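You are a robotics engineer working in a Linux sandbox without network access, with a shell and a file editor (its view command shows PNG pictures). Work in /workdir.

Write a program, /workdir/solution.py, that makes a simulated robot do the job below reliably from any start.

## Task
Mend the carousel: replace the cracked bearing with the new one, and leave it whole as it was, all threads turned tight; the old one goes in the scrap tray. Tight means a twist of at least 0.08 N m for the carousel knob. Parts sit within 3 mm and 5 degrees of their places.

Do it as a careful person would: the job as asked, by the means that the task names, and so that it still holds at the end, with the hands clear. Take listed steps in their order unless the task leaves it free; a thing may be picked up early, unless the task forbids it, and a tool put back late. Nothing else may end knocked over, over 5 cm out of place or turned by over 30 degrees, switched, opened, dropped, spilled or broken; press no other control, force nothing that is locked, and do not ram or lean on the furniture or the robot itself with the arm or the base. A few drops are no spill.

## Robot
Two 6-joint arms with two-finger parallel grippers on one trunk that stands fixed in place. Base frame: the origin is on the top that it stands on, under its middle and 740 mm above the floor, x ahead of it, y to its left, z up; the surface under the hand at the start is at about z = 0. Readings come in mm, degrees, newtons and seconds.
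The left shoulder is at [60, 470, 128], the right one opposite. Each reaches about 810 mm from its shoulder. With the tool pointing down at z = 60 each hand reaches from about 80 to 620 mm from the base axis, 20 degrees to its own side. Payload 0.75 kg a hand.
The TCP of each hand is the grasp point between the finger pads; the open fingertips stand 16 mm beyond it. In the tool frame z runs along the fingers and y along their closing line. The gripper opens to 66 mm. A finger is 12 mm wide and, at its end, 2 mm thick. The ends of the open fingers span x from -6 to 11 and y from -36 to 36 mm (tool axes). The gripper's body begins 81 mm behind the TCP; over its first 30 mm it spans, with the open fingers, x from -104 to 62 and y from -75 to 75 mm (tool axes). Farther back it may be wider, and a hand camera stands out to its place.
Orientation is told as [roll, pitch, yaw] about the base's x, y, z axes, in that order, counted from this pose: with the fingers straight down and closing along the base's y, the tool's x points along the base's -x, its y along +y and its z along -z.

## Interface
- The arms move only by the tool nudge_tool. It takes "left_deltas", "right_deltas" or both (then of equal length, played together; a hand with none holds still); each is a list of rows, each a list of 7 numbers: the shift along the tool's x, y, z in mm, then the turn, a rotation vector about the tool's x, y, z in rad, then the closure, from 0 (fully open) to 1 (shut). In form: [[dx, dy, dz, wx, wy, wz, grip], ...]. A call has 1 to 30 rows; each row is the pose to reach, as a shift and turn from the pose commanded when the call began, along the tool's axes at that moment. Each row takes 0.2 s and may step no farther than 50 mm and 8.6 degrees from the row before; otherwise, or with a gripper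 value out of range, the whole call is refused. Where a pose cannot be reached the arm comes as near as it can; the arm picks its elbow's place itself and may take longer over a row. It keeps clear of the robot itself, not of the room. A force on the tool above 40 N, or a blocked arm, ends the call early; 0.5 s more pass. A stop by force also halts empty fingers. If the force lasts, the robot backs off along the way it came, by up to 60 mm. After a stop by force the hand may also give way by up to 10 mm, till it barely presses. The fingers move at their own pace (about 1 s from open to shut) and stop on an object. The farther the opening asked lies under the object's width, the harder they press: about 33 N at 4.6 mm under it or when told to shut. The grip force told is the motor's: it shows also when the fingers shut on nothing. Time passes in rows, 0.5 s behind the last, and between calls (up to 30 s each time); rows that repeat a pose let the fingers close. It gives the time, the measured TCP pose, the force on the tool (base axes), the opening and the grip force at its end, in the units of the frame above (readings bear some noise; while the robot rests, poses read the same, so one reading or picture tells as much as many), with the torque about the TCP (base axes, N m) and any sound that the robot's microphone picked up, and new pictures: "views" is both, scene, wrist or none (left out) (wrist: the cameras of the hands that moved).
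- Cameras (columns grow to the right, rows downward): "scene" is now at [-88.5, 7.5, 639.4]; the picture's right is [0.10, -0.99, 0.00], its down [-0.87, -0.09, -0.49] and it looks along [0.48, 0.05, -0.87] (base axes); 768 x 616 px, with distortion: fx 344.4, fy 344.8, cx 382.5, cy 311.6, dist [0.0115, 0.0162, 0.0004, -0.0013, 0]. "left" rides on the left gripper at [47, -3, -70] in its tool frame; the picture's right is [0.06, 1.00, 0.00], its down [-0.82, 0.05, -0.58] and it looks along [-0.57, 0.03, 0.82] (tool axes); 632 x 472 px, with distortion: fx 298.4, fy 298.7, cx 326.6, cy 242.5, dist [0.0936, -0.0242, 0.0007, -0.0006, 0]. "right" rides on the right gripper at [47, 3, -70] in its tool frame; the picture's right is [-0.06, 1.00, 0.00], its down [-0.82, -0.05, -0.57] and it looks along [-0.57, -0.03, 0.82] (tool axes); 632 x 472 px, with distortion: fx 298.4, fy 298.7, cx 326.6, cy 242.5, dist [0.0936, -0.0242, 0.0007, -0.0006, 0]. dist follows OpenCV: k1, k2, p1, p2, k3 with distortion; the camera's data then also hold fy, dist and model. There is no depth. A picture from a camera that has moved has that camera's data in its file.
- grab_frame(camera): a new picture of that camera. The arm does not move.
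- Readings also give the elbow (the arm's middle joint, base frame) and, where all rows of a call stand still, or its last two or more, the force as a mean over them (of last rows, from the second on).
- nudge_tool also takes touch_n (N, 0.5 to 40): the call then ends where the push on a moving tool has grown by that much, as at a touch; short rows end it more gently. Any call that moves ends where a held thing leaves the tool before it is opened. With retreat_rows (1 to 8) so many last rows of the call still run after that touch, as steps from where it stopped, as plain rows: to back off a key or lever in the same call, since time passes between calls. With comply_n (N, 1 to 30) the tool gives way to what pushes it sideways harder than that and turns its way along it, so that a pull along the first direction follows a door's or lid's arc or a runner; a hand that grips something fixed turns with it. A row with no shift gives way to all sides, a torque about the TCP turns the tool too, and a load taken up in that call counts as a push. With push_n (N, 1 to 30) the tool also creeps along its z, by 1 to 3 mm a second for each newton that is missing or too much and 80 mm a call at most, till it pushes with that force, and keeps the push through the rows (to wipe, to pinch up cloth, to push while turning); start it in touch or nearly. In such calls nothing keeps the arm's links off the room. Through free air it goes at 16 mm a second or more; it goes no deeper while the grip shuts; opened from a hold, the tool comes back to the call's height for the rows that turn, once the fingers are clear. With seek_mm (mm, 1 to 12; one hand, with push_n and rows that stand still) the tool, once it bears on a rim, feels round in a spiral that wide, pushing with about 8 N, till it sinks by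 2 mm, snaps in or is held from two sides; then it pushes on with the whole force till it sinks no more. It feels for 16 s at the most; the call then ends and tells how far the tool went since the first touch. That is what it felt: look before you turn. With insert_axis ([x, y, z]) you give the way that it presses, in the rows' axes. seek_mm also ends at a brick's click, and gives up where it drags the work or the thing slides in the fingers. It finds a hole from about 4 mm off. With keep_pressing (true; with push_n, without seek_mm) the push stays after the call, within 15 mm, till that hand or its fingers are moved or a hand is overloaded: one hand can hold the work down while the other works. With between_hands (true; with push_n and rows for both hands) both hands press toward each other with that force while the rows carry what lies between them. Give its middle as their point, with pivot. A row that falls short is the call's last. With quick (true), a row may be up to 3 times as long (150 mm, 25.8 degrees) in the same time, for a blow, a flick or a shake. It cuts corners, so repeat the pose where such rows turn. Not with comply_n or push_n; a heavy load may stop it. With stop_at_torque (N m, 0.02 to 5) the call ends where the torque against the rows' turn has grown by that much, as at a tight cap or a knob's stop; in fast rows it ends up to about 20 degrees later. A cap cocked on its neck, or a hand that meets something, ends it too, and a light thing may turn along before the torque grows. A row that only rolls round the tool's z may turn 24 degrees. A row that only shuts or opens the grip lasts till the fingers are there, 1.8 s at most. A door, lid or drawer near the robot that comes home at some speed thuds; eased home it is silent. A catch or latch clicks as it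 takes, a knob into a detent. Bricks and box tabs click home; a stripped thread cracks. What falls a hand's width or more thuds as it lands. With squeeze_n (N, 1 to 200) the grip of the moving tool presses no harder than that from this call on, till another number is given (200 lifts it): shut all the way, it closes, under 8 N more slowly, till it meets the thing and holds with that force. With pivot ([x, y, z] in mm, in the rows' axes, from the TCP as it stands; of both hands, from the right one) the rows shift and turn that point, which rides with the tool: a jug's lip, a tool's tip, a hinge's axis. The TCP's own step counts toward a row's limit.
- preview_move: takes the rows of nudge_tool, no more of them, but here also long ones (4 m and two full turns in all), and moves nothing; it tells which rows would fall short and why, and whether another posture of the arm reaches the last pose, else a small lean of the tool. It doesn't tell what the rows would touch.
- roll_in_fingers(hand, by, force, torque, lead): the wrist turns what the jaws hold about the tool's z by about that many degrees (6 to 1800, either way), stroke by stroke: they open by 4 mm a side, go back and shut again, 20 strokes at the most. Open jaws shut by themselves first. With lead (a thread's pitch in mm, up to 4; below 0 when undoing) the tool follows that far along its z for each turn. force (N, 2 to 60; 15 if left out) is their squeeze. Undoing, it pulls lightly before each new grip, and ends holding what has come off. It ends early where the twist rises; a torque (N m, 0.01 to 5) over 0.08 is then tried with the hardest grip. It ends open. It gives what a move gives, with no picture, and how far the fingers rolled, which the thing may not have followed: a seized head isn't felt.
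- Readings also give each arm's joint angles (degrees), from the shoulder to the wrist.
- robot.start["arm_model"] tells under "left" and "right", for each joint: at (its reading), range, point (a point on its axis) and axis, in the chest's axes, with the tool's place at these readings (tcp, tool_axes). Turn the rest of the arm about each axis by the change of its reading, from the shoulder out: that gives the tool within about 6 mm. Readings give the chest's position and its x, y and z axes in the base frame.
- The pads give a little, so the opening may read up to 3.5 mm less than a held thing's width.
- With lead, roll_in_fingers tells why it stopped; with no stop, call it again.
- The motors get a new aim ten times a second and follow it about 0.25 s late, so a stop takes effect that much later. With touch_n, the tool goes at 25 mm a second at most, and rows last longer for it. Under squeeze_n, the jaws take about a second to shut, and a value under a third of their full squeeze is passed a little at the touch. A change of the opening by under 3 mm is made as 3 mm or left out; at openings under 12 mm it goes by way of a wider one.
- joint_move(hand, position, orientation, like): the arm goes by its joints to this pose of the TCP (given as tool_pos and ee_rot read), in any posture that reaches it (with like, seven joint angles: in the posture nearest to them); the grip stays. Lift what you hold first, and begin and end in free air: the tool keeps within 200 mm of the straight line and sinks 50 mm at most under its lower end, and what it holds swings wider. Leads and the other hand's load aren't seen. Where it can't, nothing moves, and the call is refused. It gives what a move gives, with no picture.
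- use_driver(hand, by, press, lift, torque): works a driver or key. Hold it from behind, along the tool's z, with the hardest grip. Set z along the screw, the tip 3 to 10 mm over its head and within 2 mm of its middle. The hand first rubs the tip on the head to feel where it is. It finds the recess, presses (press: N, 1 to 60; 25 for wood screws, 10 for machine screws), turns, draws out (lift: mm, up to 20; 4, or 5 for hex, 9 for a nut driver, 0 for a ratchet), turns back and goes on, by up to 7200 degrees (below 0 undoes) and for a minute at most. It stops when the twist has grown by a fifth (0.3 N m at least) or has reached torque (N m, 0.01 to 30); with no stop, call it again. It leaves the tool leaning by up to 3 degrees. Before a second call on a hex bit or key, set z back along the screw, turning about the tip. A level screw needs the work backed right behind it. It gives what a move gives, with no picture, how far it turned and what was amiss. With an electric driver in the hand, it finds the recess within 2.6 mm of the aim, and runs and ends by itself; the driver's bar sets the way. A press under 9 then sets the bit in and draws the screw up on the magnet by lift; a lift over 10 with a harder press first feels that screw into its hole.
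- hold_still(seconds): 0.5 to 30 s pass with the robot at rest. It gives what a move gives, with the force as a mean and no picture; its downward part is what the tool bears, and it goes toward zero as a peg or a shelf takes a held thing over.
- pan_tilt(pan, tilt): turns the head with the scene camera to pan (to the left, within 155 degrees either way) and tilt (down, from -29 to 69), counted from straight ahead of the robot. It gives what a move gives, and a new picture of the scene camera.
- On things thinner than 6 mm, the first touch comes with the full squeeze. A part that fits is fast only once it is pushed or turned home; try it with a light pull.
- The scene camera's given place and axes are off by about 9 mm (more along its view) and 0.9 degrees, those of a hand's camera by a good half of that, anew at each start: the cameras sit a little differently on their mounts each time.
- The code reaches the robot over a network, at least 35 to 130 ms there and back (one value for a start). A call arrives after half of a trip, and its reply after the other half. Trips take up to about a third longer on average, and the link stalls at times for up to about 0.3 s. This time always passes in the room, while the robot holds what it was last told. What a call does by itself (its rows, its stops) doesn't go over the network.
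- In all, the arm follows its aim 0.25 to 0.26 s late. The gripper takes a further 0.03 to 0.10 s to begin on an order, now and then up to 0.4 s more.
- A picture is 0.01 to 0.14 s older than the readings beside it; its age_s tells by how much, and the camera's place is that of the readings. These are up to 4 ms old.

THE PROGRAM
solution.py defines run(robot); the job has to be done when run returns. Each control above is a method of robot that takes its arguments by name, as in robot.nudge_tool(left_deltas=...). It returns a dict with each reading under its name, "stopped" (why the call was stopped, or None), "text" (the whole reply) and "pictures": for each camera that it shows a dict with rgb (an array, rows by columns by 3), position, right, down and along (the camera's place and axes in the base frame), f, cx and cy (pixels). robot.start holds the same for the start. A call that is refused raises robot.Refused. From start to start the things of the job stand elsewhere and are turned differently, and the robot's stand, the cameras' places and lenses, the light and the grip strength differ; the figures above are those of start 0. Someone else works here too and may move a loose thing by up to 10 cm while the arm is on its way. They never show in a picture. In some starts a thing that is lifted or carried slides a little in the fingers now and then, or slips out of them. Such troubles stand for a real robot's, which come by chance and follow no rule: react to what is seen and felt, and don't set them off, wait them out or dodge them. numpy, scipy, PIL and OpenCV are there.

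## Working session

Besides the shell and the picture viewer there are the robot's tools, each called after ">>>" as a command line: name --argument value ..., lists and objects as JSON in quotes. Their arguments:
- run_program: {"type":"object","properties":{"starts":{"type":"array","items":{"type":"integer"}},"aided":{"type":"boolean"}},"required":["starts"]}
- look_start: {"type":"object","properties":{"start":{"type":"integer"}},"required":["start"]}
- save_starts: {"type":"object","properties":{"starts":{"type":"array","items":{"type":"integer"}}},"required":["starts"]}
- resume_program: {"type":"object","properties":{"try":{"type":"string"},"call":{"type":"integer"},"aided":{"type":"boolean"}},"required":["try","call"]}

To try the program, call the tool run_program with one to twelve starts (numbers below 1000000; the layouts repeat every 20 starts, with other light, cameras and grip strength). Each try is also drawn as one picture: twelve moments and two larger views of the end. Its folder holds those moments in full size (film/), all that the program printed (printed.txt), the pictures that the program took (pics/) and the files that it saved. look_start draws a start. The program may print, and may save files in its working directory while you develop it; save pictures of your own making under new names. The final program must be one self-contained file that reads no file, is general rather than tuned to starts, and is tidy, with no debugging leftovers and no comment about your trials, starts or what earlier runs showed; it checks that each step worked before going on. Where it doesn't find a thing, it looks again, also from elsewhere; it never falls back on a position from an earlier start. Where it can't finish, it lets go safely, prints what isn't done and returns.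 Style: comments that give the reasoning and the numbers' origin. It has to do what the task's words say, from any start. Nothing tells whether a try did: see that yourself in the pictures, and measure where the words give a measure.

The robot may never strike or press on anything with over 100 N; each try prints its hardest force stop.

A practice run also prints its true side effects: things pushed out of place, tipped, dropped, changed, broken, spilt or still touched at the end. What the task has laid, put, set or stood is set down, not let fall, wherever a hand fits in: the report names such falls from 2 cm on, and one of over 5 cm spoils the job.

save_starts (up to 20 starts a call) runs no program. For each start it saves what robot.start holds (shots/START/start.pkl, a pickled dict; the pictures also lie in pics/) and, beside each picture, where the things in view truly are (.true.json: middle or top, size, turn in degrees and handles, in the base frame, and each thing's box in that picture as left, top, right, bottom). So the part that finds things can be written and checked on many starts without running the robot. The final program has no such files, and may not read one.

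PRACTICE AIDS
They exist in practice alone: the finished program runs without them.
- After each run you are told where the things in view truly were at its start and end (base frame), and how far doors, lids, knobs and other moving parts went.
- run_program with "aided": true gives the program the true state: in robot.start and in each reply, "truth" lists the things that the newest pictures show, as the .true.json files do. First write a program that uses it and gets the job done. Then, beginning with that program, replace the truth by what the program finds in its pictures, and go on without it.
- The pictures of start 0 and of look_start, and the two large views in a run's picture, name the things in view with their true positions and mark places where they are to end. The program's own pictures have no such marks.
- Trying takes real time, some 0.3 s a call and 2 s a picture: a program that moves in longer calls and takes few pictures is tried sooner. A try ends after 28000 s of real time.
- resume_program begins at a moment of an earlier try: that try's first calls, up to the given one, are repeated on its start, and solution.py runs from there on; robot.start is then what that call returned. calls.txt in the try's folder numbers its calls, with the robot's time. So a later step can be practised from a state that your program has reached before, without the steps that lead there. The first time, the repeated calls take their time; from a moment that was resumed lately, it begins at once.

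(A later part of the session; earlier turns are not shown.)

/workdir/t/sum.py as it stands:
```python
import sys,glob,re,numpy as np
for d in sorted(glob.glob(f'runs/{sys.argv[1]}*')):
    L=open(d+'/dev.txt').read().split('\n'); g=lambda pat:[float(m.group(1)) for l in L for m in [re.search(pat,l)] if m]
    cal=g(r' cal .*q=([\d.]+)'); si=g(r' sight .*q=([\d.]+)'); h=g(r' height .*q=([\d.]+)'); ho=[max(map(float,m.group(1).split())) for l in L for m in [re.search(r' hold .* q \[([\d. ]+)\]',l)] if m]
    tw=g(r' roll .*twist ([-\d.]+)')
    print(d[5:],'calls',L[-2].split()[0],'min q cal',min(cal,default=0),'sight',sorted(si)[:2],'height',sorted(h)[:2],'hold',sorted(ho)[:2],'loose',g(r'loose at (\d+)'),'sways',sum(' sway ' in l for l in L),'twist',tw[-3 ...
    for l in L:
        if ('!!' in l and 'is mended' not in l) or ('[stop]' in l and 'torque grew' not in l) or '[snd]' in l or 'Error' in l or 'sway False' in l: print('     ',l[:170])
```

>>> run_program --starts '[39,40,41,42,43,44,45,46]' --aided true

```text
start 39: the program ran to its end; ended at 1172 s after 713 calls; force stops 0; side effects: none; picture: runs/026_start39/film.png
truly, at the start (base frame, mm): new bearing middle [375.0, -28.0, 8.0], turned 131.0 degrees; ring dish middle [300.0, 100.0, 63.0], turned -90.0 degrees; earring disc middle [300.0, 100.0, 124.0], turned -90.0 degrees; walnut collar middle [300.0, 100.0, 142.0], turned -90.0 degrees; carousel knob middle [300.0, 100.0, 162.0], turned -90.0 degrees; scrap top [376.0, -130.0, 4.0], turned 167.0 degrees; marble carousel base middle [300.0, 100.0, 79.0], turned -90.0 degrees; scrap tray middle [376.0, -130.0, 15.0], turned 167.0 degrees; leaflet middle [574.0, 85.0, 133.0], turned -86.0 degrees
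truly, at the end (base frame, mm): ring dish middle [300.0, 99.0, 63.0], turned -92.0 degrees; earring disc middle [300.0, 99.0, 124.0], turned -92.0 degrees; walnut collar middle [300.0, 100.0, 142.0], turned -91.0 degrees; carousel knob middle [300.0, 99.0, 162.0], turned 142.0 degrees; cracked bearing middle [368.0, -140.0, 12.0], turned -112.0 degrees; scrap top [379.0, -146.0, 4.0], turned 168.0 degrees; ball of yarn middle [640.0, -460.0, 39.0], turned -78.0 degrees
Trouble: the scrap tray is not where it was.
The carousel is mended, and the cracked bearing is in the scrap tray.

start 40: the program ran to its end; ended at 1143 s after 706 calls; force stops 0; side effects: none; picture: runs/026_start40/film.png
truly, at the start (base frame, mm): new bearing middle [239.0, -128.0, 8.0], turned -87.0 degrees; ring dish middle [300.0, 150.0, 63.0], turned -90.0 degrees; earring disc middle [300.0, 150.0, 124.0], turned -90.0 degrees; walnut collar middle [300.0, 150.0, 142.0], turned -90.0 degrees; carousel knob middle [300.0, 150.0, 162.0], turned -90.0 degrees; scrap top [354.0, -14.0, 4.0], turned 162.0 degrees; scrap tray middle [354.0, -14.0, 15.0], turned 162.0 degrees; marble carousel base middle [300.0, 150.0, 79.0], turned -90.0 degrees; leaflet middle [590.0, 154.0, 133.0], turned -95.0 degrees
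truly, at the end (base frame, mm): ring dish middle [299.0, 150.0, 63.0], turned -97.0 degrees; earring disc middle [298.0, 151.0, 124.0], turned -97.0 degrees; walnut collar middle [298.0, 151.0, 142.0], turned -97.0 degrees; carousel knob middle [298.0, 151.0, 162.0], turned 144.0 degrees; cracked bearing middle [354.0, -11.0, 12.0], turned -105.0 degrees; scrap top [354.0, -13.0, 4.0], turned 162.0 degrees; marble carousel base middle [298.0, 151.0, 79.0], turned -91.0 degrees; ball of yarn middle [640.0, -410.0, 39.0], turned -78.0 degrees
The carousel is mended, and the cracked bearing is in the scrap tray.

start 41: the program ran to its end; ended at 1125 s after 716 calls; force stops 0; side effects: none; picture: runs/026_start41/film.png
truly, at the start (base frame, mm): new bearing middle [290.0, -34.0, 8.0], turned 26.0 degrees; ring dish middle [300.0, 100.0, 63.0], turned -90.0 degrees; earring disc middle [300.0, 100.0, 124.0], turned -90.0 degrees; walnut collar middle [300.0, 100.0, 142.0], turned -90.0 degrees; carousel knob middle [300.0, 100.0, 162.0], turned -90.0 degrees; scrap top [306.0, -177.0, 4.0], turned -72.0 degrees; marble carousel base middle [300.0, 100.0, 79.0], turned -90.0 degrees; scrap tray middle [306.0, -177.0, 15.0], turned -72.0 degrees; leaflet middle [536.0, 149.0, 133.0], turned -94.0 degrees
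truly, at the end (base frame, mm): ring dish middle [301.0, 101.0, 63.0], turned -89.0 degrees; earring disc middle [301.0, 101.0, 124.0], turned -91.0 degrees; walnut collar middle [301.0, 101.0, 142.0], turned -91.0 degrees; carousel knob middle [301.0, 101.0, 162.0], turned 145.0 degrees; cracked bearing middle [307.0, -176.0, 12.0], turned -108.0 degrees; scrap top [308.0, -174.0, 4.0], turned -72.0 degrees; scrap tray middle [308.0, -174.0, 15.0], turned -72.0 degrees; ball of yarn middle [640.0, -460.0, 39.0], turned -78.0 degrees
The carousel is mended, and the cracked bearing is in the scrap tray.

start 42: the program ran to its end; ended at 1630 s after 986 calls; force stops 0; side effects: none; picture: runs/026_start42/film.png
truly, at the start (base frame, mm): new bearing middle [338.0, 22.0, 8.0], turned -17.0 degrees; ring dish middle [250.0, 150.0, 63.0], turned -90.0 degrees; earring disc middle [250.0, 150.0, 124.0], turned -90.0 degrees; walnut collar middle [250.0, 150.0, 142.0], turned -90.0 degrees; carousel knob middle [250.0, 150.0, 162.0], turned -90.0 degrees; scrap top [196.0, -132.0, 4.0], turned 135.0 degrees; scrap tray middle [196.0, -132.0, 15.0], turned 135.0 degrees; marble carousel base middle [250.0, 150.0, 79.0], turned -90.0 degrees; leaflet middle [526.0, 249.0, 133.0], turned -92.0 degrees
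truly, at the end (base frame, mm): ring dish middle [251.0, 149.0, 63.0], turned -90.0 degrees; earring disc middle [251.0, 150.0, 124.0], turned -95.0 degrees; walnut collar middle [251.0, 149.0, 142.0], turned -90.0 degrees; carousel knob middle [250.0, 150.0, 162.0], turned -136.0 degrees; cracked bearing middle [190.0, -127.0, 12.0], turned -96.0 degrees; scrap top [198.0, -127.0, 4.0], turned 135.0 degrees; leaflet middle [526.0, 249.0, 133.0], turned -92.0 degrees; ball of yarn middle [590.0, -410.0, 39.0], turned -78.0 degrees; marble carousel base middle [250.0, 150.0, 79.0], turned -91.0 degrees
Trouble: the knob was cocked on its thread.
The carousel is mended, and the cracked bearing is in the scrap tray.

start 43: the program ran to its end; ended at 1209 s after 729 calls; force stops 0; side effects: none; picture: runs/026_start43/film.png
truly, at the start (base frame, mm): new bearing middle [273.0, -37.0, 8.0], turned 97.0 degrees; ring dish middle [300.0, 100.0, 63.0], turned -90.0 degrees; earring disc middle [300.0, 100.0, 124.0], turned -90.0 degrees; walnut collar middle [300.0, 100.0, 142.0], turned -90.0 degrees; carousel knob middle [300.0, 100.0, 162.0], turned -90.0 degrees; scrap top [446.0, -117.0, 4.0], turned -103.0 degrees; marble carousel base middle [300.0, 100.0, 79.0], turned -90.0 degrees; scrap tray middle [446.0, -117.0, 15.0], turned -103.0 degrees; leaflet middle [558.0, 201.0, 133.0], turned -83.0 degrees
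truly, at the end (base frame, mm): ring dish middle [301.0, 98.0, 63.0], turned -91.0 degrees; earring disc middle [302.0, 98.0, 124.0], turned -89.0 degrees; walnut collar middle [302.0, 99.0, 142.0], turned -88.0 degrees; carousel knob middle [301.0, 99.0, 162.0], turned 138.0 degrees; cracked bearing middle [450.0, -113.0, 12.0], turned -122.0 degrees; scrap top [447.0, -116.0, 4.0], turned -103.0 degrees; leaflet middle [558.0, 201.0, 133.0], turned -83.0 degrees; ball of yarn middle [640.0, -460.0, 39.0], turned -78.0 degrees
The carousel is mended, and the cracked bearing is in the scrap tray.

start 44: the program ran to its end; ended at 1153 s after 716 calls; force stops 0; side effects: none; picture: runs/026_start44/film.png
truly, at the start (base frame, mm): new bearing middle [95.0, -120.0, 8.0], turned 8.0 degrees; ring dish middle [200.0, 50.0, 63.0], turned -90.0 degrees; earring disc middle [200.0, 50.0, 124.0], turned -90.0 degrees; walnut collar middle [200.0, 50.0, 142.0], turned -90.0 degrees; carousel knob middle [200.0, 50.0, 162.0], turned -90.0 degrees; scrap top [247.0, -132.0, 4.0], turned -15.0 degrees; leaflet middle [448.0, 47.0, 133.0], turned -92.0 degrees; marble carousel base middle [200.0, 50.0, 79.0], turned -90.0 degrees; scrap tray middle [247.0, -132.0, 15.0], turned -15.0 degrees
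truly, at the end (base frame, mm): ring dish middle [202.0, 52.0, 63.0], turned -86.0 degrees; earring disc middle [201.0, 52.0, 124.0], turned -87.0 degrees; walnut collar middle [201.0, 53.0, 142.0], turned -87.0 degrees; carousel knob middle [201.0, 53.0, 162.0], turned 145.0 degrees; cracked bearing middle [255.0, -122.0, 12.0], turned -104.0 degrees; scrap top [249.0, -130.0, 4.0], turned -15.0 degrees; ball of yarn middle [540.0, -510.0, 39.0], turned -78.0 degrees; thread spool middle [540.0, 590.0, 22.0], turned -90.0 degrees; thread spool middle [540.0, 650.0, 22.0], turned -90.0 degrees
The carousel is mended, and the cracked bearing is in the scrap tray.

start 45: the program ran to its end; ended at 1383 s after 895 calls; force stops 0; side effects: none; picture: runs/026_start45/film.png
truly, at the start (base frame, mm): new bearing middle [230.0, -18.0, 8.0], turned -137.0 degrees; ring dish middle [250.0, 100.0, 63.0], turned -90.0 degrees; earring disc middle [250.0, 100.0, 124.0], turned -90.0 degrees; walnut collar middle [250.0, 100.0, 142.0], turned -90.0 degrees; carousel knob middle [250.0, 100.0, 162.0], turned -90.0 degrees; scrap top [344.0, -162.0, 4.0], turned -106.0 degrees; leaflet middle [502.0, 211.0, 133.0], turned -99.0 degrees; marble carousel base middle [250.0, 100.0, 79.0], turned -90.0 degrees; scrap tray middle [344.0, -162.0, 15.0], turned -106.0 degrees
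truly, at the end (base frame, mm): ring dish middle [250.0, 99.0, 63.0], turned -83.0 degrees; earring disc middle [250.0, 100.0, 124.0], turned -79.0 degrees; walnut collar middle [250.0, 100.0, 142.0], turned -88.0 degrees; carousel knob middle [347.0, 298.0, 13.0], turned 149.0 degrees; cracked bearing middle [347.0, -157.0, 12.0], turned -116.0 degrees; scrap top [345.0, -161.0, 4.0], turned -106.0 degrees; leaflet middle [502.0, 211.0, 133.0], turned -99.0 degrees; ball of yarn middle [590.0, -460.0, 39.0], turned -78.0 degrees; scrap tray middle [345.0, -161.0, 15.0], turned -106.0 degrees; thread spool middle [590.0, 640.0, 22.0], turned -90.0 degrees
Trouble: the left arm was stopped: stopped in row 11 (left hand): the held thing left the tool; the commanded pose is now the measured one.
Trouble: the left arm was stopped: stopped in row 16 (left hand): the held thing left the tool; the commanded pose is now the measured one.
Trouble: the carousel is not where it was.
Trouble: the ring dish is nowhere to be seen.
Trouble: the carousel is not where it was.
Trouble: the carousel is not where it was.
Trouble: the carousel is not where it was.
Trouble: the earring disc does not go onto the spindle.
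Trouble: the earring disc is not where it was.
Trouble: the earring disc does not go onto the spindle.
Trouble: the earring disc does not go onto the spindle.
Trouble: the carousel knob is not where it was.
Not done: the carousel knob is not on the carousel; the knob is not turned tight on the mended carousel.

start 46: the program ran to its end; ended at 1341 s after 818 calls; force stops 0; side effects: none; picture: runs/026_start46/film.png
truly, at the start (base frame, mm): new bearing middle [287.0, -287.0, 8.0], turned 45.0 degrees; ring dish middle [250.0, 0.0, 63.0], turned -90.0 degrees; earring disc middle [250.0, 0.0, 124.0], turned -90.0 degrees; walnut collar middle [250.0, 0.0, 142.0], turned -90.0 degrees; carousel knob middle [250.0, 0.0, 162.0], turned -90.0 degrees; scrap top [260.0, -161.0, 4.0], turned 9.0 degrees; marble carousel base middle [250.0, 0.0, 79.0], turned -90.0 degrees; scrap tray middle [260.0, -161.0, 15.0], turned 9.0 degrees; leaflet middle [564.0, 54.0, 133.0], turned -89.0 degrees
truly, at the end (base frame, mm): ring dish middle [251.0, -1.0, 63.0], turned -95.0 degrees; earring disc middle [251.0, -2.0, 124.0], turned -96.0 degrees; walnut collar middle [251.0, -2.0, 142.0], turned -88.0 degrees; carousel knob middle [251.0, -2.0, 162.0], turned 136.0 degrees; cracked bearing middle [261.0, -158.0, 12.0], turned -103.0 degrees; scrap top [262.0, -158.0, 4.0], turned 9.0 degrees; ball of yarn middle [590.0, -560.0, 39.0], turned -78.0 degrees; thread spool middle [590.0, 540.0, 22.0], turned -90.0 degrees; scrap tray middle [262.0, -158.0, 15.0], turned 9.0 degrees; thread spool middle [590.0, 600.0, 22.0], turned -90.0 degrees
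Trouble: the walnut collar is out of the left arm's reach.
Trouble: the carousel knob is not where it was.
The carousel is mended, and the cracked bearing is in the scrap tray.
```

```bash
cd /workdir; python t/sum.py 026 | cut -c1-260; sort -k2 -n /tmp/mem.txt | tail -2; grep -v "   go " runs/026_start45/dev.txt | awk '$1+0>=130' | cut -c1-200 | head -150
```

```text
026_start39 calls 713 min q cal 0.75 sight [0.46, 0.5] height [0.7, 0.71] hold [0.72, 0.73] loose [22.0] sways 4 twist [0.28, 0.27, 0.28]
      699 !! Trouble: the scrap tray is not where it was.
026_start40 calls 706 min q cal 0.74 sight [0.65, 0.66] height [0.7, 0.71] hold [0.69, 0.72] loose [20.0] sways 2 twist [0.2, 0.25, 0.19]
026_start41 calls 716 min q cal 0.79 sight [0.59, 0.65] height [0.68, 0.69] hold [0.54, 0.69] loose [18.0] sways 0 twist [0.22, 0.18, 0.22]
026_start42 calls 986 min q cal 0.71 sight [0.53, 0.54] height [0.64, 0.68] hold [0.65, 0.66] loose [16.0] sways 4 twist [0.2, 0.26, 0.26]
      826 !! Trouble: the knob was cocked on its thread.
026_start43 calls 729 min q cal 0.81 sight [0.62, 0.64] height [0.7, 0.7] hold [0.71, 0.72] loose [18.0] sways 0 twist [0.23, 0.2, 0.23]
026_start44 calls 716 min q cal 0.76 sight [0.64, 0.65] height [0.69, 0.7] hold [0.67, 0.71] loose [22.0] sways 2 twist [0.22, 0.19, 0.23]
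026_start45 calls 895 min q cal 0.79 sight [0.05, 0.32] height [0.16, 0.34] hold [0.64, 0.65] loose [20.0] sways 6 twist [-0.05, 0.03, -0.03]
      137    [stop] stopped in row 11 (left hand): the held thing left the tool; the commanded pose is now the measured one
      137    [snd] heard: thud
      137 !! Trouble: the left arm was stopped: stopped in row 11 (left hand): the held thing left the tool; the commanded pose is now the measured one.
      241    [stop] stopped in row 16 (left hand): the held thing left the tool; the commanded pose is now the measured one
      241 !! Trouble: the left arm was stopped: stopped in row 16 (left hand): the held thing left the tool; the commanded pose is now the measured one.
      251 !! Trouble: the carousel is not where it was.
      276 !! Trouble: the ring dish is nowhere to be seen.
      283 !! Trouble: the carousel is not where it was.
      291 !! Trouble: the carousel is not where it was.
      299 !! Trouble: the carousel is not where it was.
      602   sway False 7
      602 !! Trouble: the earring disc does not go onto the spindle.
      638 !! Trouble: the earring disc is not where it was.
      696   sway False 7
      696 !! Trouble: the earring disc does not go onto the spindle.
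      757   sway False 7
      757 !! Trouble: the earring disc does not go onto the spindle.
      886 !! Trouble: the carousel knob is not where it was.
      895 !! Not done: the carousel knob is not on the carousel; the knob is not turned tight on the mended carousel.
026_start46 calls 818 min q cal 0.77 sight [0.0, 0.65] height [0.14, 0.69] hold [0.71, 0.71] loose [14.0] sways 2 twist [0.19, 0.18, 0.2]
      183 !! Trouble: the walnut collar is out of the left arm's reach.
      648 !! Trouble: the carousel knob is not where it was.
      697   sway False 3
      712   sway False 3
17:42:18 2322 1662 33
17:42:33 2352 1632 33
130   roll -150 False w 25.6 [240.48 100.29 176.31] twist -0.03 F [ 0.7  1.  -0.9] [([250.0, 100.0, 168.0], 140.0, 0, 130)]
133   comes_off True 4.5
134   lift [-0.02  0.43 -2.13] F [-0.3  1.1 -3.3]
135   hold carousel knob w 25.6 q [0.96 0.94] in [-0.12 -0.   -0.7 ] d [0.27 0.   0.23] -0.2 at [240.58 100.67 171.7 ] [([249.0, 100.0, 184.0], 140.0, 1, 135)]
135 == set_down t=250
137    [stop] stopped in row 11 (left hand): the held thing left the tool; the commanded pose is now the measured one
137    [snd] heard: thud
137 !! Trouble: the left arm was stopped: stopped in row 11 (left hand): the held thing left the tool; the commanded pose is now the measured one.
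137 == clear_hands t=254
145   sight l carousel q=0.85 [241.43 100.55   0.58] d [-0.4  -0.52 -0.3 ] lean [0.09 0.12] [([250.0, 100.0, 79.0], -90.0, 0, 145)]
145   height carousel knob None q=0.34
145 == locate carousel knob t=272
147   find carousel knob (0.76, array([334.97, 297.3 ,  -1.98]), array([-0., -0.,  1.])) [([347.0, 298.0, 13.0], 149.0, 64, 147)]
148   spot ring dish [110. 240.   0.]
148   spot earring disc [240. 340.   0.]
148   spot walnut collar [-10. 200.   0.]
148   spot spacer sleeve [-20. 270.   0.]
148 == pull_off walnut collar t=279
151   sight l carousel q=0.83 [241.36 100.52   0.53] d [-0.07 -0.03 -0.05] lean [0.17 0.16] [([250.0, 100.0, 79.0], -90.0, 0, 151)]
154   sight l carousel q=0.80 [241.22  99.89   0.18] d [-0.14 -0.63 -0.35] lean [-0.19  0.39] [([250.0, 100.0, 79.0], -90.0, 0, 154)]
156   sight l carousel q=0.78 [241.19  99.53   0.3 ] d [-0.03 -0.36  0.11] lean [-0.28  0.45] [([250.0, 100.0, 79.0], -90.0, 0, 156)]
157   settle 1 [-0.38 -0.24  0.02] [-0.22 -0.02 -0.  ] q [ 65.  -4. 112.  -1.  43.   2.]
159   lift [ 0.47 -0.43 -1.44] F [ 1.5  0.  -2.4]
160   hold walnut collar w 27.0 q [0.76 0.75] in [-0.69 -0.   -1.47] d [-0.44 -0.04  0.32] 1.5 at [241.1   99.86 172.04] [([250.0, 100.0, 178.0], -90.0, 0, 160)]
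160 == set_down t=297
164   hold walnut collar w 27.0 q [0.78 0.78] in [-1.13 -0.04 -1.15] d [0.01 0.02 0.01] 0.2 at [-12.54 200.18  25.98] [([-4.0, 203.0, 31.0], -131.0, 1, 164)]
165   settle 1 [ 0.23 -0.02  0.35] [-0.16 -0.25  0.  ] q [105. -13. 152.  -0.  10.   0.]
170   lower 1.0 rel [ 1.05 -4.13  1.03] at [ -8.95 195.87   1.03] aim [-10. 200.  -4.] F [ 2.1  5.5 15.8]
174   sight l walnut collar q=0.73 [-11.78 195.02   0.14] d [-2.83 -0.85  0.14] lean [-0.01 -0.45] [([-4.0, 198.0, 6.0], -130.0, 0, 174)]
174 == pull_off earring disc t=315
178   sight l carousel q=0.81 [241.41 100.84   0.24] d [ 0.22  1.31 -0.05] lean [0.2  0.11] [([250.0, 100.0, 79.0], -90.0, 0, 178)]
181   sight l carousel q=0.69 [240.49 100.27   0.3 ] d [-0.91 -0.57  0.06] lean [0.25 0.02] [([250.0, 100.0, 79.0], -90.0, 0, 181)]
183   sight l carousel q=0.73 [240.73 100.25   0.5 ] d [ 0.23 -0.02  0.2 ] lean [-0.32  0.31] [([250.0, 100.0, 79.0], -90.0, 0, 183)]
184   settle 1 [-0.31 -0.22  0.15] [-0.16  0.12 -0.  ] q [ 65.  -3. 114.  -2.  39.   1.]
186   lift [-0.03  0.6  -4.64] F [ 0.4  0.7 -3.5]
187   hold earring disc w 25.6 q [0.74 0.74] in [-1.46 -0.   -1.67] d [-0.24 -0.04  0.05] -0.1 at [239.84 101.4  169.3 ] [([249.0, 101.0, 181.0], -91.0, 1, 187)]
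187 == set_down t=336
191   hold earring disc w 25.4 q [0.69 0.68 0.4  0.47] in [-1.71 -0.04 -1.63] d [ 0.13 -0.04  0.32] 0.1 at [239.11 338.95  25.17] [([250.0, 338.0, 37.0], -60.0, 0, 191)]
192   settle 1 [0.43 0.18 0.21] [ 0.28  0.14 -0.  ] q [ 36. -26. 161.  -0.  17.  -0.]
197   lower -0.6 rel [ 4.11 -1.84 -0.61] at [244.11 338.16  -0.61] aim [240. 340.  -4.] F [-3.7  1.7 12.5]
201   sight l earring disc q=0.81 [243.94 338.74  -0.76] d [-0.17  0.58 -0.76] lean [-0.34 -0.02] [([255.0, 338.0, 12.0], -59.0, 0, 201)]
201 == pull_off spacer sleeve t=354
205   sight l carousel q=0.89 [241.42 100.86   0.73] d [0.69 0.61 0.23] lean [ 0.04 -0.06] [([250.0, 100.0, 79.0], -90.0, 0, 205)]
208   sight l carousel q=0.81 [239.86 100.28   0.6 ] d [-1.55 -0.58 -0.12] lean [0.19 0.01] [([250.0, 100.0, 79.0], -90.0, 0, 208)]
210   sight l carousel q=0.82 [240.52 100.25   0.61] d [ 0.66 -0.03  0.  ] lean [-0.13  0.21] [([250.0, 100.0, 79.0], -90.0, 0, 210)]
211   settle 1 [-0.3  -0.23  0.44] [-0.18  0.1  -0.  ] q [ 65.  -0. 117.  -1.  34.   1.]
213   lift [ 0.83  0.41 -1.16] F [ 0.5 -0.6 -1.6]
214   hold spacer sleeve w 16.0 q [0.82 0.85] in [-1.33  0.   -1.51] d [-0.89 -0.13  0.54] -0.8 at [241.19 100.32 172.62] [([250.0, 100.0, 189.0], -90.0, 0, 214)]
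214 == set_down t=375
218   hold spacer sleeve w 16.0 q [0.68 0.7 ] in [-2.21 -0.13 -0.96] d [ 1.06 -0.04  0.54] -0.0 at [-18.88 269.64  24.37] [([-11.0, 271.0, 39.0], -135.0, 1, 218)]
219   settle 1 [ 0.17 -0.02 -0.3 ] [-0.3   0.02  0.  ] q [112. -29. 160.  -1.  22.   0.]
223   lower 2.1 rel [-1.51 -4.42  2.12] at [-21.51 265.58   2.12] aim [-20. 270.  -2.] F [ 1.6  3.7 13.3]
227   sight l spacer sleeve q=0.78 [-21.38 264.17   0.34] d [ 0.12 -1.41  0.34] lean [-0.04  0.39] [([-14.0, 267.0, 17.0], -136.0, 0, 227)]
227 == pull_off ring dish t=392
231   sight l carousel q=0.90 [242.1  100.82   0.46] d [ 1.57  0.57 -0.15] lean [-0.07  0.01] [([250.0, 100.0, 79.0], -90.0, 0, 231)]
234   sight l carousel q=0.84 [240.25 100.24   0.62] d [-1.85 -0.58  0.16] lean [0.02 0.02] [([250.0, 100.0, 79.0], -90.0, 0, 234)]
236   sight l carousel q=0.84 [239.86 100.31   0.69] d [-0.39  0.06  0.07] lean [0.06 0.03] [([250.0, 100.0, 79.0], -90.0, 0, 236)]
239   settle 3 [-0.25  0.44  0.02] [-0.08  0.02  0.  ] q [ 65.   3. 120.  -1.  29.   1.]
241    [stop] stopped in row 16 (left hand): the held thing left the tool; the commanded pose is now the measured one
241 !! Trouble: the left arm was stopped: stopped in row 16 (left hand): the held thing left the tool; the commanded pose is now the measured one.
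241 == clear_hands t=419
251   sight l carousel q=0.47 [244.84  92.31   2.8 ] d [ 4.98 -8.    2.11] lean [0.43 0.21] [([250.0, 100.0, 79.0], -90.0, 0, 251)]
251 !! Trouble: the carousel is not where it was.
251 == clear_hands t=436
256 == locate carousel t=444
257   find carousel (0.59, array([249.94, 103.02,   2.25]), array([-0.01,  0.  ,  1.  ])) [([250.0, 100.0, 79.0], -90.0, 0, 251)]
259   sight l carousel q=0.51 [248.6   84.59   2.2 ] d [ -1.34 -18.43   2.2 ] lean [-0.27  0.38] [([250.0, 100.0, 79.0], -90.0, 0, 259)]
259   height ring dish None q=0.34
259 == locate ring dish t=450
261   find ring dish None [([250.0, 99.0, 63.0], -88.0, 0, 261)]
262   find ring dish None [([250.0, 99.0, 63.0], -88.0, 0, 262)]
263   find ring dish None [([250.0, 99.0, 63.0], -88.0, 0, 263)]
265   find ring dish None [([250.0, 99.0, 63.0], -88.0, 0, 265)]
267   find ring dish None [([250.0, 99.0, 63.0], -88.0, 0, 267)]
269   find ring dish None [([250.0, 99.0, 63.0], -88.0, 0, 269)]
272   find ring dish None [([250.0, 99.0, 63.0], -88.0, 0, 272)]
274   find ring dish None [([250.0, 99.0, 63.0], -88.0, 0, 274)]
276   find ring dish None [([250.0, 99.0, 63.0], -88.0, 0, 276)]
276 !! Trouble: the ring dish is nowhere to be seen.
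276 == clear_hands t=487
283   sight l carousel q=0.50 [248.65  87.82   2.79] d [0.05 3.23 0.59] lean [-0.01  0.25] [([250.0, 100.0, 79.0], -90.0, 0, 283)]
283 !! Trouble: the carousel is not where it was.
283 == clear_hands t=501
288 == locate carousel t=509
289   find carousel (0.63, array([255.67, 103.74,  -1.46]), array([-0.  ,  0.02,  1.  ])) [([250.0, 100.0, 79.0], -90.0, 0, 283)]
291   sight l carousel q=0.32 [249.57  95.26   0.74] d [-6.1  -8.48  0.74] lean [0.79 0.19] [([250.0, 100.0, 79.0], -90.0, 0, 291)]
291 !! Trouble: the carousel is not where it was.
291 == clear_hands t=516
296 == locate carousel t=523
297   find carousel (0.67, array([253.41, 103.55,   1.2 ]), array([-0.  ,  0.01,  1.  ])) [([250.0, 100.0, 79.0], -90.0, 0, 291)]
299   sight l carousel q=0.50 [243.95  92.84   2.17] d [ -9.46 -10.71   2.17] lean [0.17 0.35] [([250.0, 100.0, 79.0], -90.0, 0, 299)]
299 !! Trouble: the carousel is not where it was.
299 == clear_hands t=530
304 == locate carousel t=537
305   find carousel (0.63, array([254.07, 103.79,   0.31]), array([-0.  ,  0.01,  1.  ])) [([250.0, 100.0, 79.0], -90.0, 0, 299)]
307   sight l carousel q=0.50 [244.21  92.07   1.66] d [ -9.86 -11.72   1.66] lean [0.53 0.29] [([250.0, 100.0, 79.0], -90.0, 0, 307)]
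307   height ring dish 39.0 q=0.54
309   spot ring dish [110. 230.   0.]
309 == pull_off ring dish t=549
312   sight l carousel q=0.91 [241.51  99.86   0.8 ] d [-2.7   7.79 -0.86] lean [0.11 0.07] [([250.0, 100.0, 79.0], -90.0, 0, 312)]
315   sight l carousel q=0.84 [240.28  99.6    0.84] d [-1.23 -0.26  0.05] lean [0.05 0.15] [([250.0, 100.0, 79.0], -90.0, 0, 315)]
317   sight l carousel q=0.83 [240.43  99.27   0.85] d [ 0.15 -0.33  0.  ] lean [0.01 0.24] [([250.0, 100.0, 79.0], -90.0, 0, 317)]
321   settle 4 [-0.6   0.81  0.47] [ 0.23  0.04 -0.  ] q [ 65.   3. 120.  -1.  28.   1.]
323   lift [-0.64  1.66 -6.08] F [ 0.7 -1.  -3.6]
324   hold ring dish w 25.6 q [0.86 0.86] in [-0.22  0.   -0.96] d [0.09 0.01 0.18] -0.3 at [239.81 101.55 167.86] [([249.0, 101.0, 182.0], -89.0, 1, 324)]
324 == set_down t=577
328   hold ring dish w 25.6 q [0.84 0.84] in [-0.13  0.01 -0.78] d [-0.01 -0.01 -0.01] 0.0 at [111.68 229.86  24.78] [([120.0, 230.0, 39.0], -103.0, 0, 328)]
329   settle 1 [ 1.86  0.19 -0.88] [-0.13 -0.02  0.  ] q [ 79. -22. 156.  -0.  18.   0.]
334   lower 0.0 rel [ 0.71 -4.21  0.01] at [110.71 225.79   0.01] aim [110. 230.  -4.] F [-1.   3.3 13.2]
338   sight l ring dish q=0.85 [109.73 226.83   0.08] d [-0.98  1.04  0.08] lean [-0.11 -0.14] [([118.0, 226.0, 15.0], -102.0, 0, 338)]
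338 == hold_down t=595
341   sight l carousel q=0.86 [241.42 101.89   1.25] d [0.99 2.62 0.4 ] lean [-0.01 -0.2 ] [([250.0, 100.0, 79.0], -90.0, 0, 341)]
344   settle 1 [-0.83 -0.74  0.27] [ 0.14 -0.01 -0.  ] q [ 64.  -2. 148.  -1. -20.   1.]
349   lower 0.8 rel [ 0.75 -2.33  0.8 ] at [226.68 130.85  27.05] aim [225.92 133.2   22.25] F [1.4 1.  7.4]
350 == pull_off cracked bearing t=614
353   sight r carousel q=0.81 [241.78 100.11   0.57] d [ 0.36 -1.78 -0.68] lean [-0.05 -0.  ] [([250.0, 100.0, 79.0], -90.0, 0, 353)]
356   sight r carousel q=0.72 [241.28 100.66  -0.7 ] d [-0.51  0.55 -1.27] lean [-0.13 -0.59] [([250.0, 100.0, 79.0], -90.0, 0, 356)]
358   sight r carousel q=0.72 [241.27 100.92  -0.42] d [-0.01  0.26  0.28] lean [-0.17 -0.58] [([250.0, 100.0, 79.0], -90.0, 0, 358)]
359   settle 1 [ 0.25 -0.17  0.27] [-0.07 -0.27 -0.  ] q [72. 30. 93.  3. 10. -0.]
370   loose at 20
371   lift [-0.3   0.45 -6.47] F [ 0.9 -0.3 -2.5]
372   hold cracked bearing w 34.0 q [0.84 0.84] in [ 0.96  0.   -0.16] d [-0.19 -0.03  0.31] 0.8 at [240.52 100.05 166.42] [([249.0, 99.0, 175.0], -92.0, 0, 372)]
377 == scrap t=658
380   sight r scrap tray q=0.99 [ 336.91 -162.08    1.89] d [-2.96 -2.01  1.89] lean [-0.17  0.2 ] [([344.0, -162.0, 15.0], -106.0, 0, 380)]
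383   hold cracked bearing w 34.0 q [0.8  0.78] in [ 0.77 -0.03  0.15] d [ 0.03  0.11 -0.07] 0.0 at [ 337.99 -162.23   55.82] [([346.0, -162.0, 64.0], -114.0, 20, 383)]
384   settle 1 [-0.59 -0.04 -0.09] [-0.18  0.18  0.  ] q [ 47.   9. 122.   1.  23.   1.]
389   lower -0.9 rel [ 1.48  1.42 -0.94] at [ 338.39 -160.67    9.06] aim [ 336.91 -162.08    6.  ] F [ 0.8 -1.6  5.3]
394   sight r cracked bearing q=0.82 [ 341.34 -155.23    2.43] d [ 4.44  6.85 -1.57] lean [-0.37 -0.26] [([347.0, -157.0, 12.0], -116.0, 0, 394)]
394 == put_on new bearing t=680
397   sight r carousel q=0.89 [241.37 100.     0.05] d [ 0.1  -0.91  0.47] lean [0.09 0.01] [([250.0, 100.0, 79.0], -90.0, 0, 397)]
400   sight r carousel q=0.95 [241.73 100.09   0.32] d [0.35 0.09 0.27] lean [-0.07  0.06] [([250.0, 100.0, 79.0], -90.0, 0, 400)]
400 == pick_up new bearing t=691
404   sight r new bearing q=0.84 [222.73 -16.71  -0.61] d [-0.62  0.26 -0.61] lean [-0.06  0.01] [([230.0, -18.0, 8.0], -137.0, 0, 404)]
407   sight r new bearing q=0.80 [220.99 -17.38  -0.33] d [-1.74 -0.68  0.28] lean [-0.13 -0.27] [([230.0, -18.0, 8.0], -137.0, 0, 407)]
409   sight r new bearing q=0.68 [221.01 -17.7   -0.35] d [ 0.02 -0.31 -0.02] lean [-0.09 -0.5 ] [([230.0, -18.0, 8.0], -137.0, 0, 409)]
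412   settle 3 [ 0.57 -0.17 -0.25] [ 0.08 -0.19 -0.  ] q [ 70.  17. 124.  -1.  -8.   3.]
414   lift [ 1.54 -0.99 -2.08] F [-0.2 -0.2 -2.4]
415   hold new bearing w 34.8 q [0.65 0.73] in [-0.85  0.   -0.2 ] d [-0.6   0.07  0.81] 0.9 at [223.46 -17.9   17.71] [([231.0, -19.0, 26.0], -138.0, 1, 415)]
419   hold new bearing w 34.8 q [0.67 0.78] in [-1.44  0.07  0.61] d [-1.    0.03  1.66] -0.3 at [241.76 102.44 173.21] [([250.0, 100.0, 182.0], -135.0, 1, 419)]
420   settle 1 [ 0.32 -0.69 -0.23] [-0.16  0.13 -0.  ] q [72. 19. 83.  1. 30.  0.]
428   lower 146.8 rel [ -0.18   2.29 146.85] at [241.36 102.53 147.17] aim [241.56 100.24 140.82] F [1.8 0.4 4.2]
430   sway True 2
451   lower 31.1 rel [ 0.39  2.75 31.07] at [242.07 102.87  31.4 ] aim [241.7  100.12  24.32] F [-1.9 -1.3  7.2]
456   sight r carousel q=0.80 [241.44 100.81  -0.2 ] d [-0.29  0.71 -0.53] lean [-0.12 -0.51] [([250.0, 100.0, 79.0], -90.0, 0, 456)]
456   height new bearing 31.9 q=0.66
456 == put_on ring dish t=765
460   sight l carousel q=0.89 [241.03 101.63   1.28] d [-0.41  0.82  1.48] lean [-0.05 -0.13] [([250.0, 100.0, 79.0], -90.0, 0, 460)]
462   sight l carousel q=0.90 [240.35 101.23   0.74] d [-0.68 -0.4  -0.54] lean [-0.04  0.06] [([250.0, 100.0, 79.0], -90.0, 0, 462)]
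462 == pick_up ring dish t=781
466   sight l ring dish q=0.94 [110.97 226.6    0.43] d [ 1.24 -0.24  0.35] lean [-0.1   0.01] [([118.0, 226.0, 15.0], -102.0, 0, 466)]
```

```bash
cd /workdir && awk '$1+0>=560 && $1+0<=900' runs/026_start45/dev.txt | grep -v -E "sight l carousel q|spot" | cut -c1-180 | awk '!/   go / || ($1>=590 && $1<=603) || ($1>=684 && $1<=697)|| ($1>=800 && $1<=822)' | head -150
```

```text
564 == pick_up earring disc t=912
568   sight l earring disc q=0.84 [245.37 339.26  -1.37] d [ 1.43  0.52 -0.61] lean [-0.22  0.17] [([255.0, 338.0, 12.0], -59.0, 0, 568)]
571   sight l earring disc q=0.82 [243.59 338.4   -0.47] d [-1.77 -0.86  0.9 ] lean [-0.41  0.08] [([255.0, 338.0, 12.0], -59.0, 0, 571)]
573   sight l earring disc q=0.82 [243.71 338.51  -0.36] d [0.12 0.11 0.11] lean [-0.4   0.03] [([255.0, 338.0, 12.0], -59.0, 0, 573)]
574   settle 1 [ 0.75 -0.17  0.07] [ 0.06 -0.03  0.  ] q [ 36. -24. 161.   1.  14.  -2.]
576   lift [-1.1   0.07 -0.88] F [ 0.   0.5 -4.2]
577   hold earring disc w 25.2 q [0.71 0.71] in [-0.36  0.   -0.68] d [-0.55  0.01 -0.11] 0.0 at [241.93 336.77  19.29] [([253.0, 336.0, 31.0], -59.0, 0, 577)]
581   hold earring disc w 25.2 q [0.69 0.69 0.38 0.29] in [-0.91  0.01 -0.79] d [ 0.06  0.03 -0.  ] -0.1 at [240.27  98.52 172.52] [([250.0, 98.0, 184.0], -86.0, 0, 581)]
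585   settle 4 [ 0.93  0.5  -0.18] [0.04 0.18 0.  ] q [ 65.  -5. 107.  -1.  49.   1.]
590       go [240.96 100.45 174.11] lag [-0.62 -0.45  1.05] F [-1.4  1.4  5.1]
591       go [240.94 100.46 171.61] lag [-0.28 -0.77  2.92] F [-1.1  1.4  3.9]
592       go [240.93 100.47 169.11] lag [ 0.24 -0.54  0.95] F [-0.4 -0.7  0.7]
593       go [240.92 100.47 166.61] lag [ 0.16 -0.24  1.75] F [ 0.9 -1.6  0.1]
594       go [240.9  100.48 164.11] lag [0.18 0.07 1.47] F [-0.3  0.1  1.9]
595       go [240.86 100.49 157.11] lag [ 0.2  -0.25  5.89] F [-3.   4.7  9.9]
595   lower 136.9 rel [  0.33  -0.41 136.9 ] at [241.54  99.06 137.37] aim [241.17  99.48 131.47] F [-3.   4.7  9.9]
596       go [247.32 104.62 155.04] lag [-6.51 -4.22  7.76] F [-3.8  1.7  9.2]
597       go [233.7   97.92 155.08] lag [7.34 2.01 7.73] F [1.6 3.5 9.1]
598       go [252.94 107.52 155.09] lag [-12.48  -7.03   7.38] F [-7.8  3.1  9.5]
599       go [227.97  95.24 155.15] lag [12.72  4.57  7.08] F [4.7 4.8 7.6]
600       go [239.78 102.79 153.58] lag [ 0.86 -2.57  8.11] F [-0.6 -0.1  6.7]
601       go [241.28  99.66 156.5 ] lag [-0.22  0.69  5.02] F [-5.4  9.6  4.5]
602       go [240.86 100.49 157.11] lag [ 0.09 -0.13  4.42] F [-2.6  4.3 -3.8]
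602   sway False 7
602 !! Trouble: the earring disc does not go onto the spindle.
602 == clear_hands t=966
604 == put_back t=967
606   lift [-0.49  0.13 -2.76] F [-0.4 -0.3 -3.4]
606 == set_down t=970
610   hold earring disc w 24.8 q [0.56 0.71] in [-0.85  0.04 -0.79] d [ 1.62 -0.06 -1.38] 5.5 at [108.79 231.45  25.23] [([118.0, 231.0, 37.0], -95.0, 6, 610)]
611   settle 1 [1.6  0.88 0.3 ] [ 0.22 -0.3  -0.  ] q [ 78. -22. 160.   3.   7.  -4.]
617   lower -0.5 rel [-0.45 -5.45 -0.46] at [109.55 224.55  -0.46] aim [110. 230.  -6.] F [ 0.4  4.4 13.6]
621   sight l earring disc q=0.72 [104.82 224.88  -0.36] d [-4.73  0.34 -0.36] lean [0.06 0.02] [([109.0, 224.0, 12.0], -95.0, 0, 621)]
626 == put_on earring disc t=999
631 == pick_up earring disc t=1008
635   sight l earring disc q=0.85 [102.68 223.31  -1.58] d [-2.14 -1.58 -1.22] lean [ 0.08 -0.14] [([109.0, 224.0, 12.0], -95.0, 0, 635)]
638   sight l earring disc q=0.05 [104.13 223.38  -1.41] d [1.44 0.08 0.17] lean [0.06 0.08] [([173.0, 260.0, 12.0], -95.0, 0, 638)]
638 !! Trouble: the earring disc is not where it was.
638 == clear_hands t=1019
649   height earring disc None q=0.16
649 == locate earring disc t=1038
651   find earring disc (0.84, array([160.85, 257.47,   5.41]), array([-0., -0.,  1.])) [([173.0, 260.0, 12.0], -95.0, 0, 651)]
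652 == put_on earring disc t=1045
657 == pick_up earring disc t=1054
661   sight l earring disc q=0.77 [165.89 260.42  -1.03] d [ 5.04  2.95 -1.03] lean [-0.33 -0.15] [([173.0, 260.0, 12.0], -95.0, 0, 661)]
664   sight l earring disc q=0.76 [162.51 260.55  -0.79] d [-3.38  0.13  0.24] lean [0.07 0.23] [([173.0, 260.0, 12.0], -95.0, 0, 664)]
666   sight l earring disc q=0.80 [162.13 260.73  -0.99] d [-0.38  0.18 -0.2 ] lean [0.03 0.22] [([173.0, 260.0, 12.0], -95.0, 0, 666)]
668   settle 2 [ 0.01 -0.   -0.65] [-0.02 -0.23  0.  ] q [ 56. -21. 158.  27.  17. -46.]
670   lift [ 0.09  1.52 -1.25] F [-0.6  0.4 -3.9]
671   hold earring disc w 24.8 q [0.69 0.68 0.37 0.42] in [-0.34  0.   -0.6 ] d [-0.9  -0.02 -0.31] -0.4 at [160.65 261.12  18.62] [([171.0, 260.0, 31.0], -98.0, 0, 671)]
675   hold earring disc w 24.8 q [0.69 0.69 0.44 0.43] in [-1.24 -0.02 -0.91] d [ 0.08  0.02 -0.16] 0.1 at [240.35  99.02 173.5 ] [([250.0, 99.0, 185.0], -79.0, 1, 675)]
677   settle 2 [-0.19  0.11 -0.94] [ 0.06 -0.04 -0.  ] q [ 64.  -5. 107.  -1.  50.   2.]
681   lower 156.9 rel [  1.42  -2.03 156.93] at [242.61  97.44 157.35] aim [241.16  99.47 150.93] F [-1.6  2.1  9. ]
683   sway True 2
684       go [240.75 100.55 173.68] lag [ 0.49 -0.92  0.91] F [ 1.5 -0.7  0.2]
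685       go [240.74 100.55 171.18] lag [-0.45 -0.69  0.91] F [0.8 0.1 0.2]
686       go [240.73 100.55 168.68] lag [-0.47 -0.56  1.28] F [1.  0.2 1.5]
687       go [240.72 100.55 166.18] lag [-0.44 -0.44  1.28] F [0.5 0.  0.7]
688       go [240.71 100.55 163.68] lag [-0.33 -0.21  1.01] F [-0.6  2.1  1.6]
689       go [240.68 100.54 156.68] lag [-0.5  -0.21  5.81] F [-1.8  4.7  9.5]
689   lower 136.8 rel [ -0.38  -0.4  136.82] at [240.73  99.06 137.25] aim [241.08  99.46 131.43] F [-1.8  4.7  9.5]
690       go [247.13 104.66 154.63] lag [-7.12 -4.07  7.58] F [-5.9  1.8  9.1]
691       go [233.49  97.97 154.64] lag [6.9  2.34 7.5 ] F [0.6 6.2 9.8]
692       go [252.75 107.55 154.68] lag [-12.56  -6.6    7.12] F [-7.2  1.7  9.2]
693       go [227.76  95.29 154.71] lag [12.87  5.07  7.14] F [5.6 4.4 7.2]
694       go [239.6  102.84 153.16] lag [ 0.71 -2.11  8.39] F [-0.7  0.5  8.2]
695       go [241.07  99.7  156.07] lag [-0.01  0.39  5.38] F [-6.  10.8  4.7]
696       go [240.68 100.54 156.68] lag [ 0.26 -0.05  4.51] F [-2.2  2.8  2.5]
696   sway False 7
696 !! Trouble: the earring disc does not go onto the spindle.
696 == clear_hands t=1108
698 == put_back t=1110
700   lift [-0.26 -0.42 -3.84] F [-0.2 -0.2 -4.5]
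700 == set_down t=1113
704   hold earring disc w 24.8 q [0.34 0.4  0.64 0.32] in [-1.16 -0.   -1.07] d [ 0.76  0.02 -1.1 ] 6.5 at [249.22 360.09  26.22] [([261.0, 359.0, 38.0], -45.0, 6, 704)]
706   settle 2 [-0.43 -0.99  0.  ] [-0.03  0.14 -0.  ] q [ 30. -30. 166.  -0.   9.  -0.]
711   lower 0.4 rel [ 5.13 -1.08  0.4 ] at [255.13 358.92   0.4 ] aim [250. 360.  -4.] F [0.6 1.5 8.6]
715   sight l earring disc q=0.70 [250.89 358.34  -0.96] d [-4.24 -0.58 -0.96] lean [0.01 0.32] [([261.0, 357.0, 12.0], -45.0, 0, 715)]
720 == put_on earring disc t=1142
725 == pick_up earring disc t=1151
729   sight l earring disc q=0.83 [251.82 359.19  -1.4 ] d [ 0.93  0.85 -0.44] lean [-0.14  0.14] [([261.0, 357.0, 12.0], -45.0, 0, 729)]
732   sight l earring disc q=0.82 [250.15 357.8   -0.83] d [-1.67 -1.39  0.57] lean [-0.43  0.12] [([261.0, 357.0, 12.0], -45.0, 0, 732)]
734   sight l earring disc q=0.83 [250.11 357.43  -0.38] d [-0.04 -0.37  0.45] lean [-0.3  -0.02] [([261.0, 357.0, 12.0], -45.0, 0, 734)]
736   settle 2 [-0.3   0.25 -0.35] [-0.2  -0.03 -0.  ] q [ 32. -25. 161.  -2.  15.   3.]
738   lift [-1.27  1.02 -1.78] F [-0.2  1.  -4.6]
739   hold earring disc w 24.8 q [0.73 0.72] in [-1.13 -0.   -0.59] d [ 0.02 -0.06 -0.61] 0.0 at [248.95 358.9   18.6 ] [([260.0, 358.0, 31.0], -46.0, 0, 739)]
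743   hold earring disc w 24.8 q [0.72 0.72] in [-1.11 -0.06 -1.21] d [0.07 0.03 0.07] -0.1 at [242.06  97.96 174.58] [([251.0, 97.0, 186.0], -79.0, 0, 743)]
744   settle 1 [-0.59  0.12  0.44] [-0.07  0.33  0.  ] q [ 65.  -5. 107.  -2.  50.   2.]
750   lower 149.1 rel [ -0.08  -0.4  149.14] at [241.23  99.   149.58] aim [241.29  99.41 145.94] F [-3.4  3.6  9.5]
757   sway False 7
757 !! Trouble: the earring disc does not go onto the spindle.
757 == clear_hands t=1196
759 == put_back t=1198
761   lift [ 0.55 -0.12 -5.59] F [-0.2 -0.4 -4.4]
761 == set_down t=1200
765   hold earring disc w 24.8 q [0.23 0.69 0.35 0.76] in [-1.03 -0.04 -1.14] d [ 3.19 -0.03  6.28] 0.4 at [108.28 229.74  17.69] [([117.0, 230.0, 29.0], -93.0, 1, 765)]
766   settle 1 [ 0.63  0.47 -0.93] [0.22 0.19 0.  ] q [ 79. -22. 156.  -2.  18.   3.]
772   lower -0.2 rel [ 2.86 -4.63 -0.25] at [112.86 225.37  -0.25] aim [110. 230.  -6.] F [ 0.   5.8 16.7]
776   sight l earring disc q=0.77 [111.53 225.78  -0.06] d [-1.33  0.41 -0.06] lean [-0.18  0.35] [([119.0, 226.0, 12.0], -94.0, 0, 776)]
781 == put_on earring disc t=1229
786 == pick_up earring disc t=1238
790   sight l earring disc q=0.79 [112.64 224.81  -1.45] d [ 1.11 -0.98 -1.39] lean [ 0.16 -0.08] [([119.0, 226.0, 12.0], -94.0, 0, 790)]
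793   sight l earring disc q=0.77 [110.66 225.8   -0.09] d [-1.98  1.    1.36] lean [-0.29  0.41] [([119.0, 226.0, 12.0], -94.0, 0, 793)]
795   sight l earring disc q=0.81 [110.96 225.89   0.26] d [0.31 0.09 0.35] lean [-0.33  0.37] [([119.0, 226.0, 12.0], -94.0, 0, 795)]
799   settle 4 [ 0.12  0.07 -0.12] [ 0.17  0.24 -0.  ] q [ 79. -18. 157.  -2.  12.   1.]
801       go [109.37 227.53  46.05] lag [-1.1   0.81 -0.97] F [ 0.4  0.  -3.7]
801   lift [-1.03  1.01 -0.99] F [ 0.4  0.  -3.7]
802   hold earring disc w 24.8 q [0.68 0.74] in [-1.22  0.   -0.43] d [-0.71 -0.    0.02] -0.3 at [108.95 225.94  19.73] [([117.0, 226.0, 31.0], -95.0, 0, 802)]
806   hold earring disc w 24.8 q [0.64 0.65 0.25 0.43] in [-1.93 -0.   -0.41] d [ 0.11 -0.05 -0.09] -0.0 at [241.33  99.52 173.74] [([251.0, 99.0, 185.0], -79.0, 0, 806)]
807   settle 1 [ 0.1  -0.45 -0.05] [ 0.29  0.09 -0.  ] q [ 64.  -5. 107.  -1.  49.   1.]
808       go [240.41 101.85 184.05] lag [1.08 0.09 0.84] F [-0.5 -1.   0.9]
809       go [240.4  101.85 181.55] lag [ 1.02 -0.29  1.74] F [-1.9  1.7  5.8]
810       go [240.39 101.84 179.05] lag [ 1.17 -0.78  3.89] F [-2.   1.7  8.9]
810   lower 156.9 rel [  1.24  -1.   156.92] at [242.39  99.03 157.46] aim [241.13 100.01 153.55] F [-2.   1.7  8.9]
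811       go [247.2  106.03 176.98] lag [-5.89 -3.03  0.69] F [-2.  -1.8  0.8]
812       go [240.39 101.84 179.05] lag [-0.41 -1.63  0.27] F [-0.5  1.6 -3.4]
812   sway True 2
813       go [240.38 101.84 176.55] lag [-0.24 -0.8  -1.35] F [ 0.7 -0.8  0.7]
814       go [240.37 101.83 174.05] lag [-0.21 -0.8  -0.18] F [ 1.5 -0.1  0.7]
815       go [240.36 101.83 171.55] lag [-0.39 -0.5   0.31] F [-0.1 -0.7  0.8]
816       go [240.35 101.82 169.05] lag [-0.56 -0.37  0.23] F [1.4 0.1 0.8]
817       go [240.34 101.82 166.55] lag [-0.34 -0.36  0.62] F [0.2 0.2 1.4]
818       go [240.33 101.81 164.05] lag [-0.5  -0.14  0.6 ] F [ 0.5 -0.2  2. ]
819       go [240.3  101.8  157.05] lag [-0.43 -0.08  0.54] F [-1.5  1.7  1.9]
820       go [240.27 101.78 150.05] lag [-0.53  0.18  0.13] F [-0.5  1.9  1.7]
821       go [240.24 101.77 143.05] lag [-0.53  0.33  0.22] F [0.2 1.5 0.8]
822       go [240.23 101.76 140.05] lag [-0.39  0.35  0.22] F [0.3 0.9 1.3]
825   lower 112.2 rel [ -0.57  -0.   112.22] at [240.39  99.93 112.77] aim [240.94  99.92 108.55] F [-2.7  5.8  6.8]
829   height earring disc 112.1 q=0.69
829 == put_on walnut collar t=1294
835 == pick_up walnut collar t=1302
839   sight l walnut collar q=0.97 [-11.25 195.38   0.29] d [0.52 0.36 0.15] lean [-0.03 -0.04] [([-4.0, 198.0, 6.0], -130.0, 0, 839)]
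842   sight l walnut collar q=0.78 [-12.59 195.08   0.23] d [-1.34 -0.3  -0.06] lean [-0.19 -0.45] [([-4.0, 198.0, 6.0], -130.0, 0, 842)]
844   sight l walnut collar q=0.75 [-12.57 195.51   0.61] d [0.02 0.43 0.39] lean [-0.37 -0.88] [([-4.0, 198.0, 6.0], -130.0, 0, 844)]
848   settle 4 [-0.2   0.76 -0.7 ] [-0.01  0.08  0.  ] q [106. -10. 149.  -4.  12.   5.]
850   lift [-1.08  0.04 -0.01] F [ 0.7  0.1 -2.5]
851   hold walnut collar w 27.0 q [0.77 0.77] in [-2.19  0.   -0.27] d [-0.26 -0.03 -0.16] 0.3 at [-15.15 195.19  21.05] [([-6.0, 198.0, 26.0], -130.0, 0, 851)]
855   hold walnut collar w 27.0 q [0.71 0.72] in [-2.45 -0.03 -0.42] d [-0.   -0.02  0.01] -0.0 at [239.79 101.05 174.55] [([248.0, 101.0, 181.0], -90.0, 2, 855)]
856   settle 1 [ 0.33 -0.39 -0.53] [-0.09 -0.06  0.  ] q [ 65.  -6. 109.  -1.  48.   1.]
869   lower 135.6 rel [  1.14  -2.09 135.57] at [241.32  98.87 135.81] aim [240.2  100.91 130.22] F [-3.2  2.1 10.1]
873   height walnut collar 136.3 q=0.73
873 == put_on carousel knob t=1354
879 == pick_up carousel knob t=1362
883   sight l carousel knob q=0.52 [333.16 302.58  -0.  ] d [-1.81  5.28 -0.  ] lean [-0.    0.01] [([347.0, 298.0, 13.0], 149.0, 64, 883)]
886   sight l carousel knob q=0.45 [333.3  297.94  -0.21] d [ 0.14 -4.64 -0.21] lean [ 0.01 -0.01] [([347.0, 298.0, 13.0], 149.0, 64, 886)]
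886 !! Trouble: the carousel knob is not where it was.
886 == clear_hands t=1372
895 !! Not done: the carousel knob is not on the carousel; the knob is not turned tight on the mended carousel.
```

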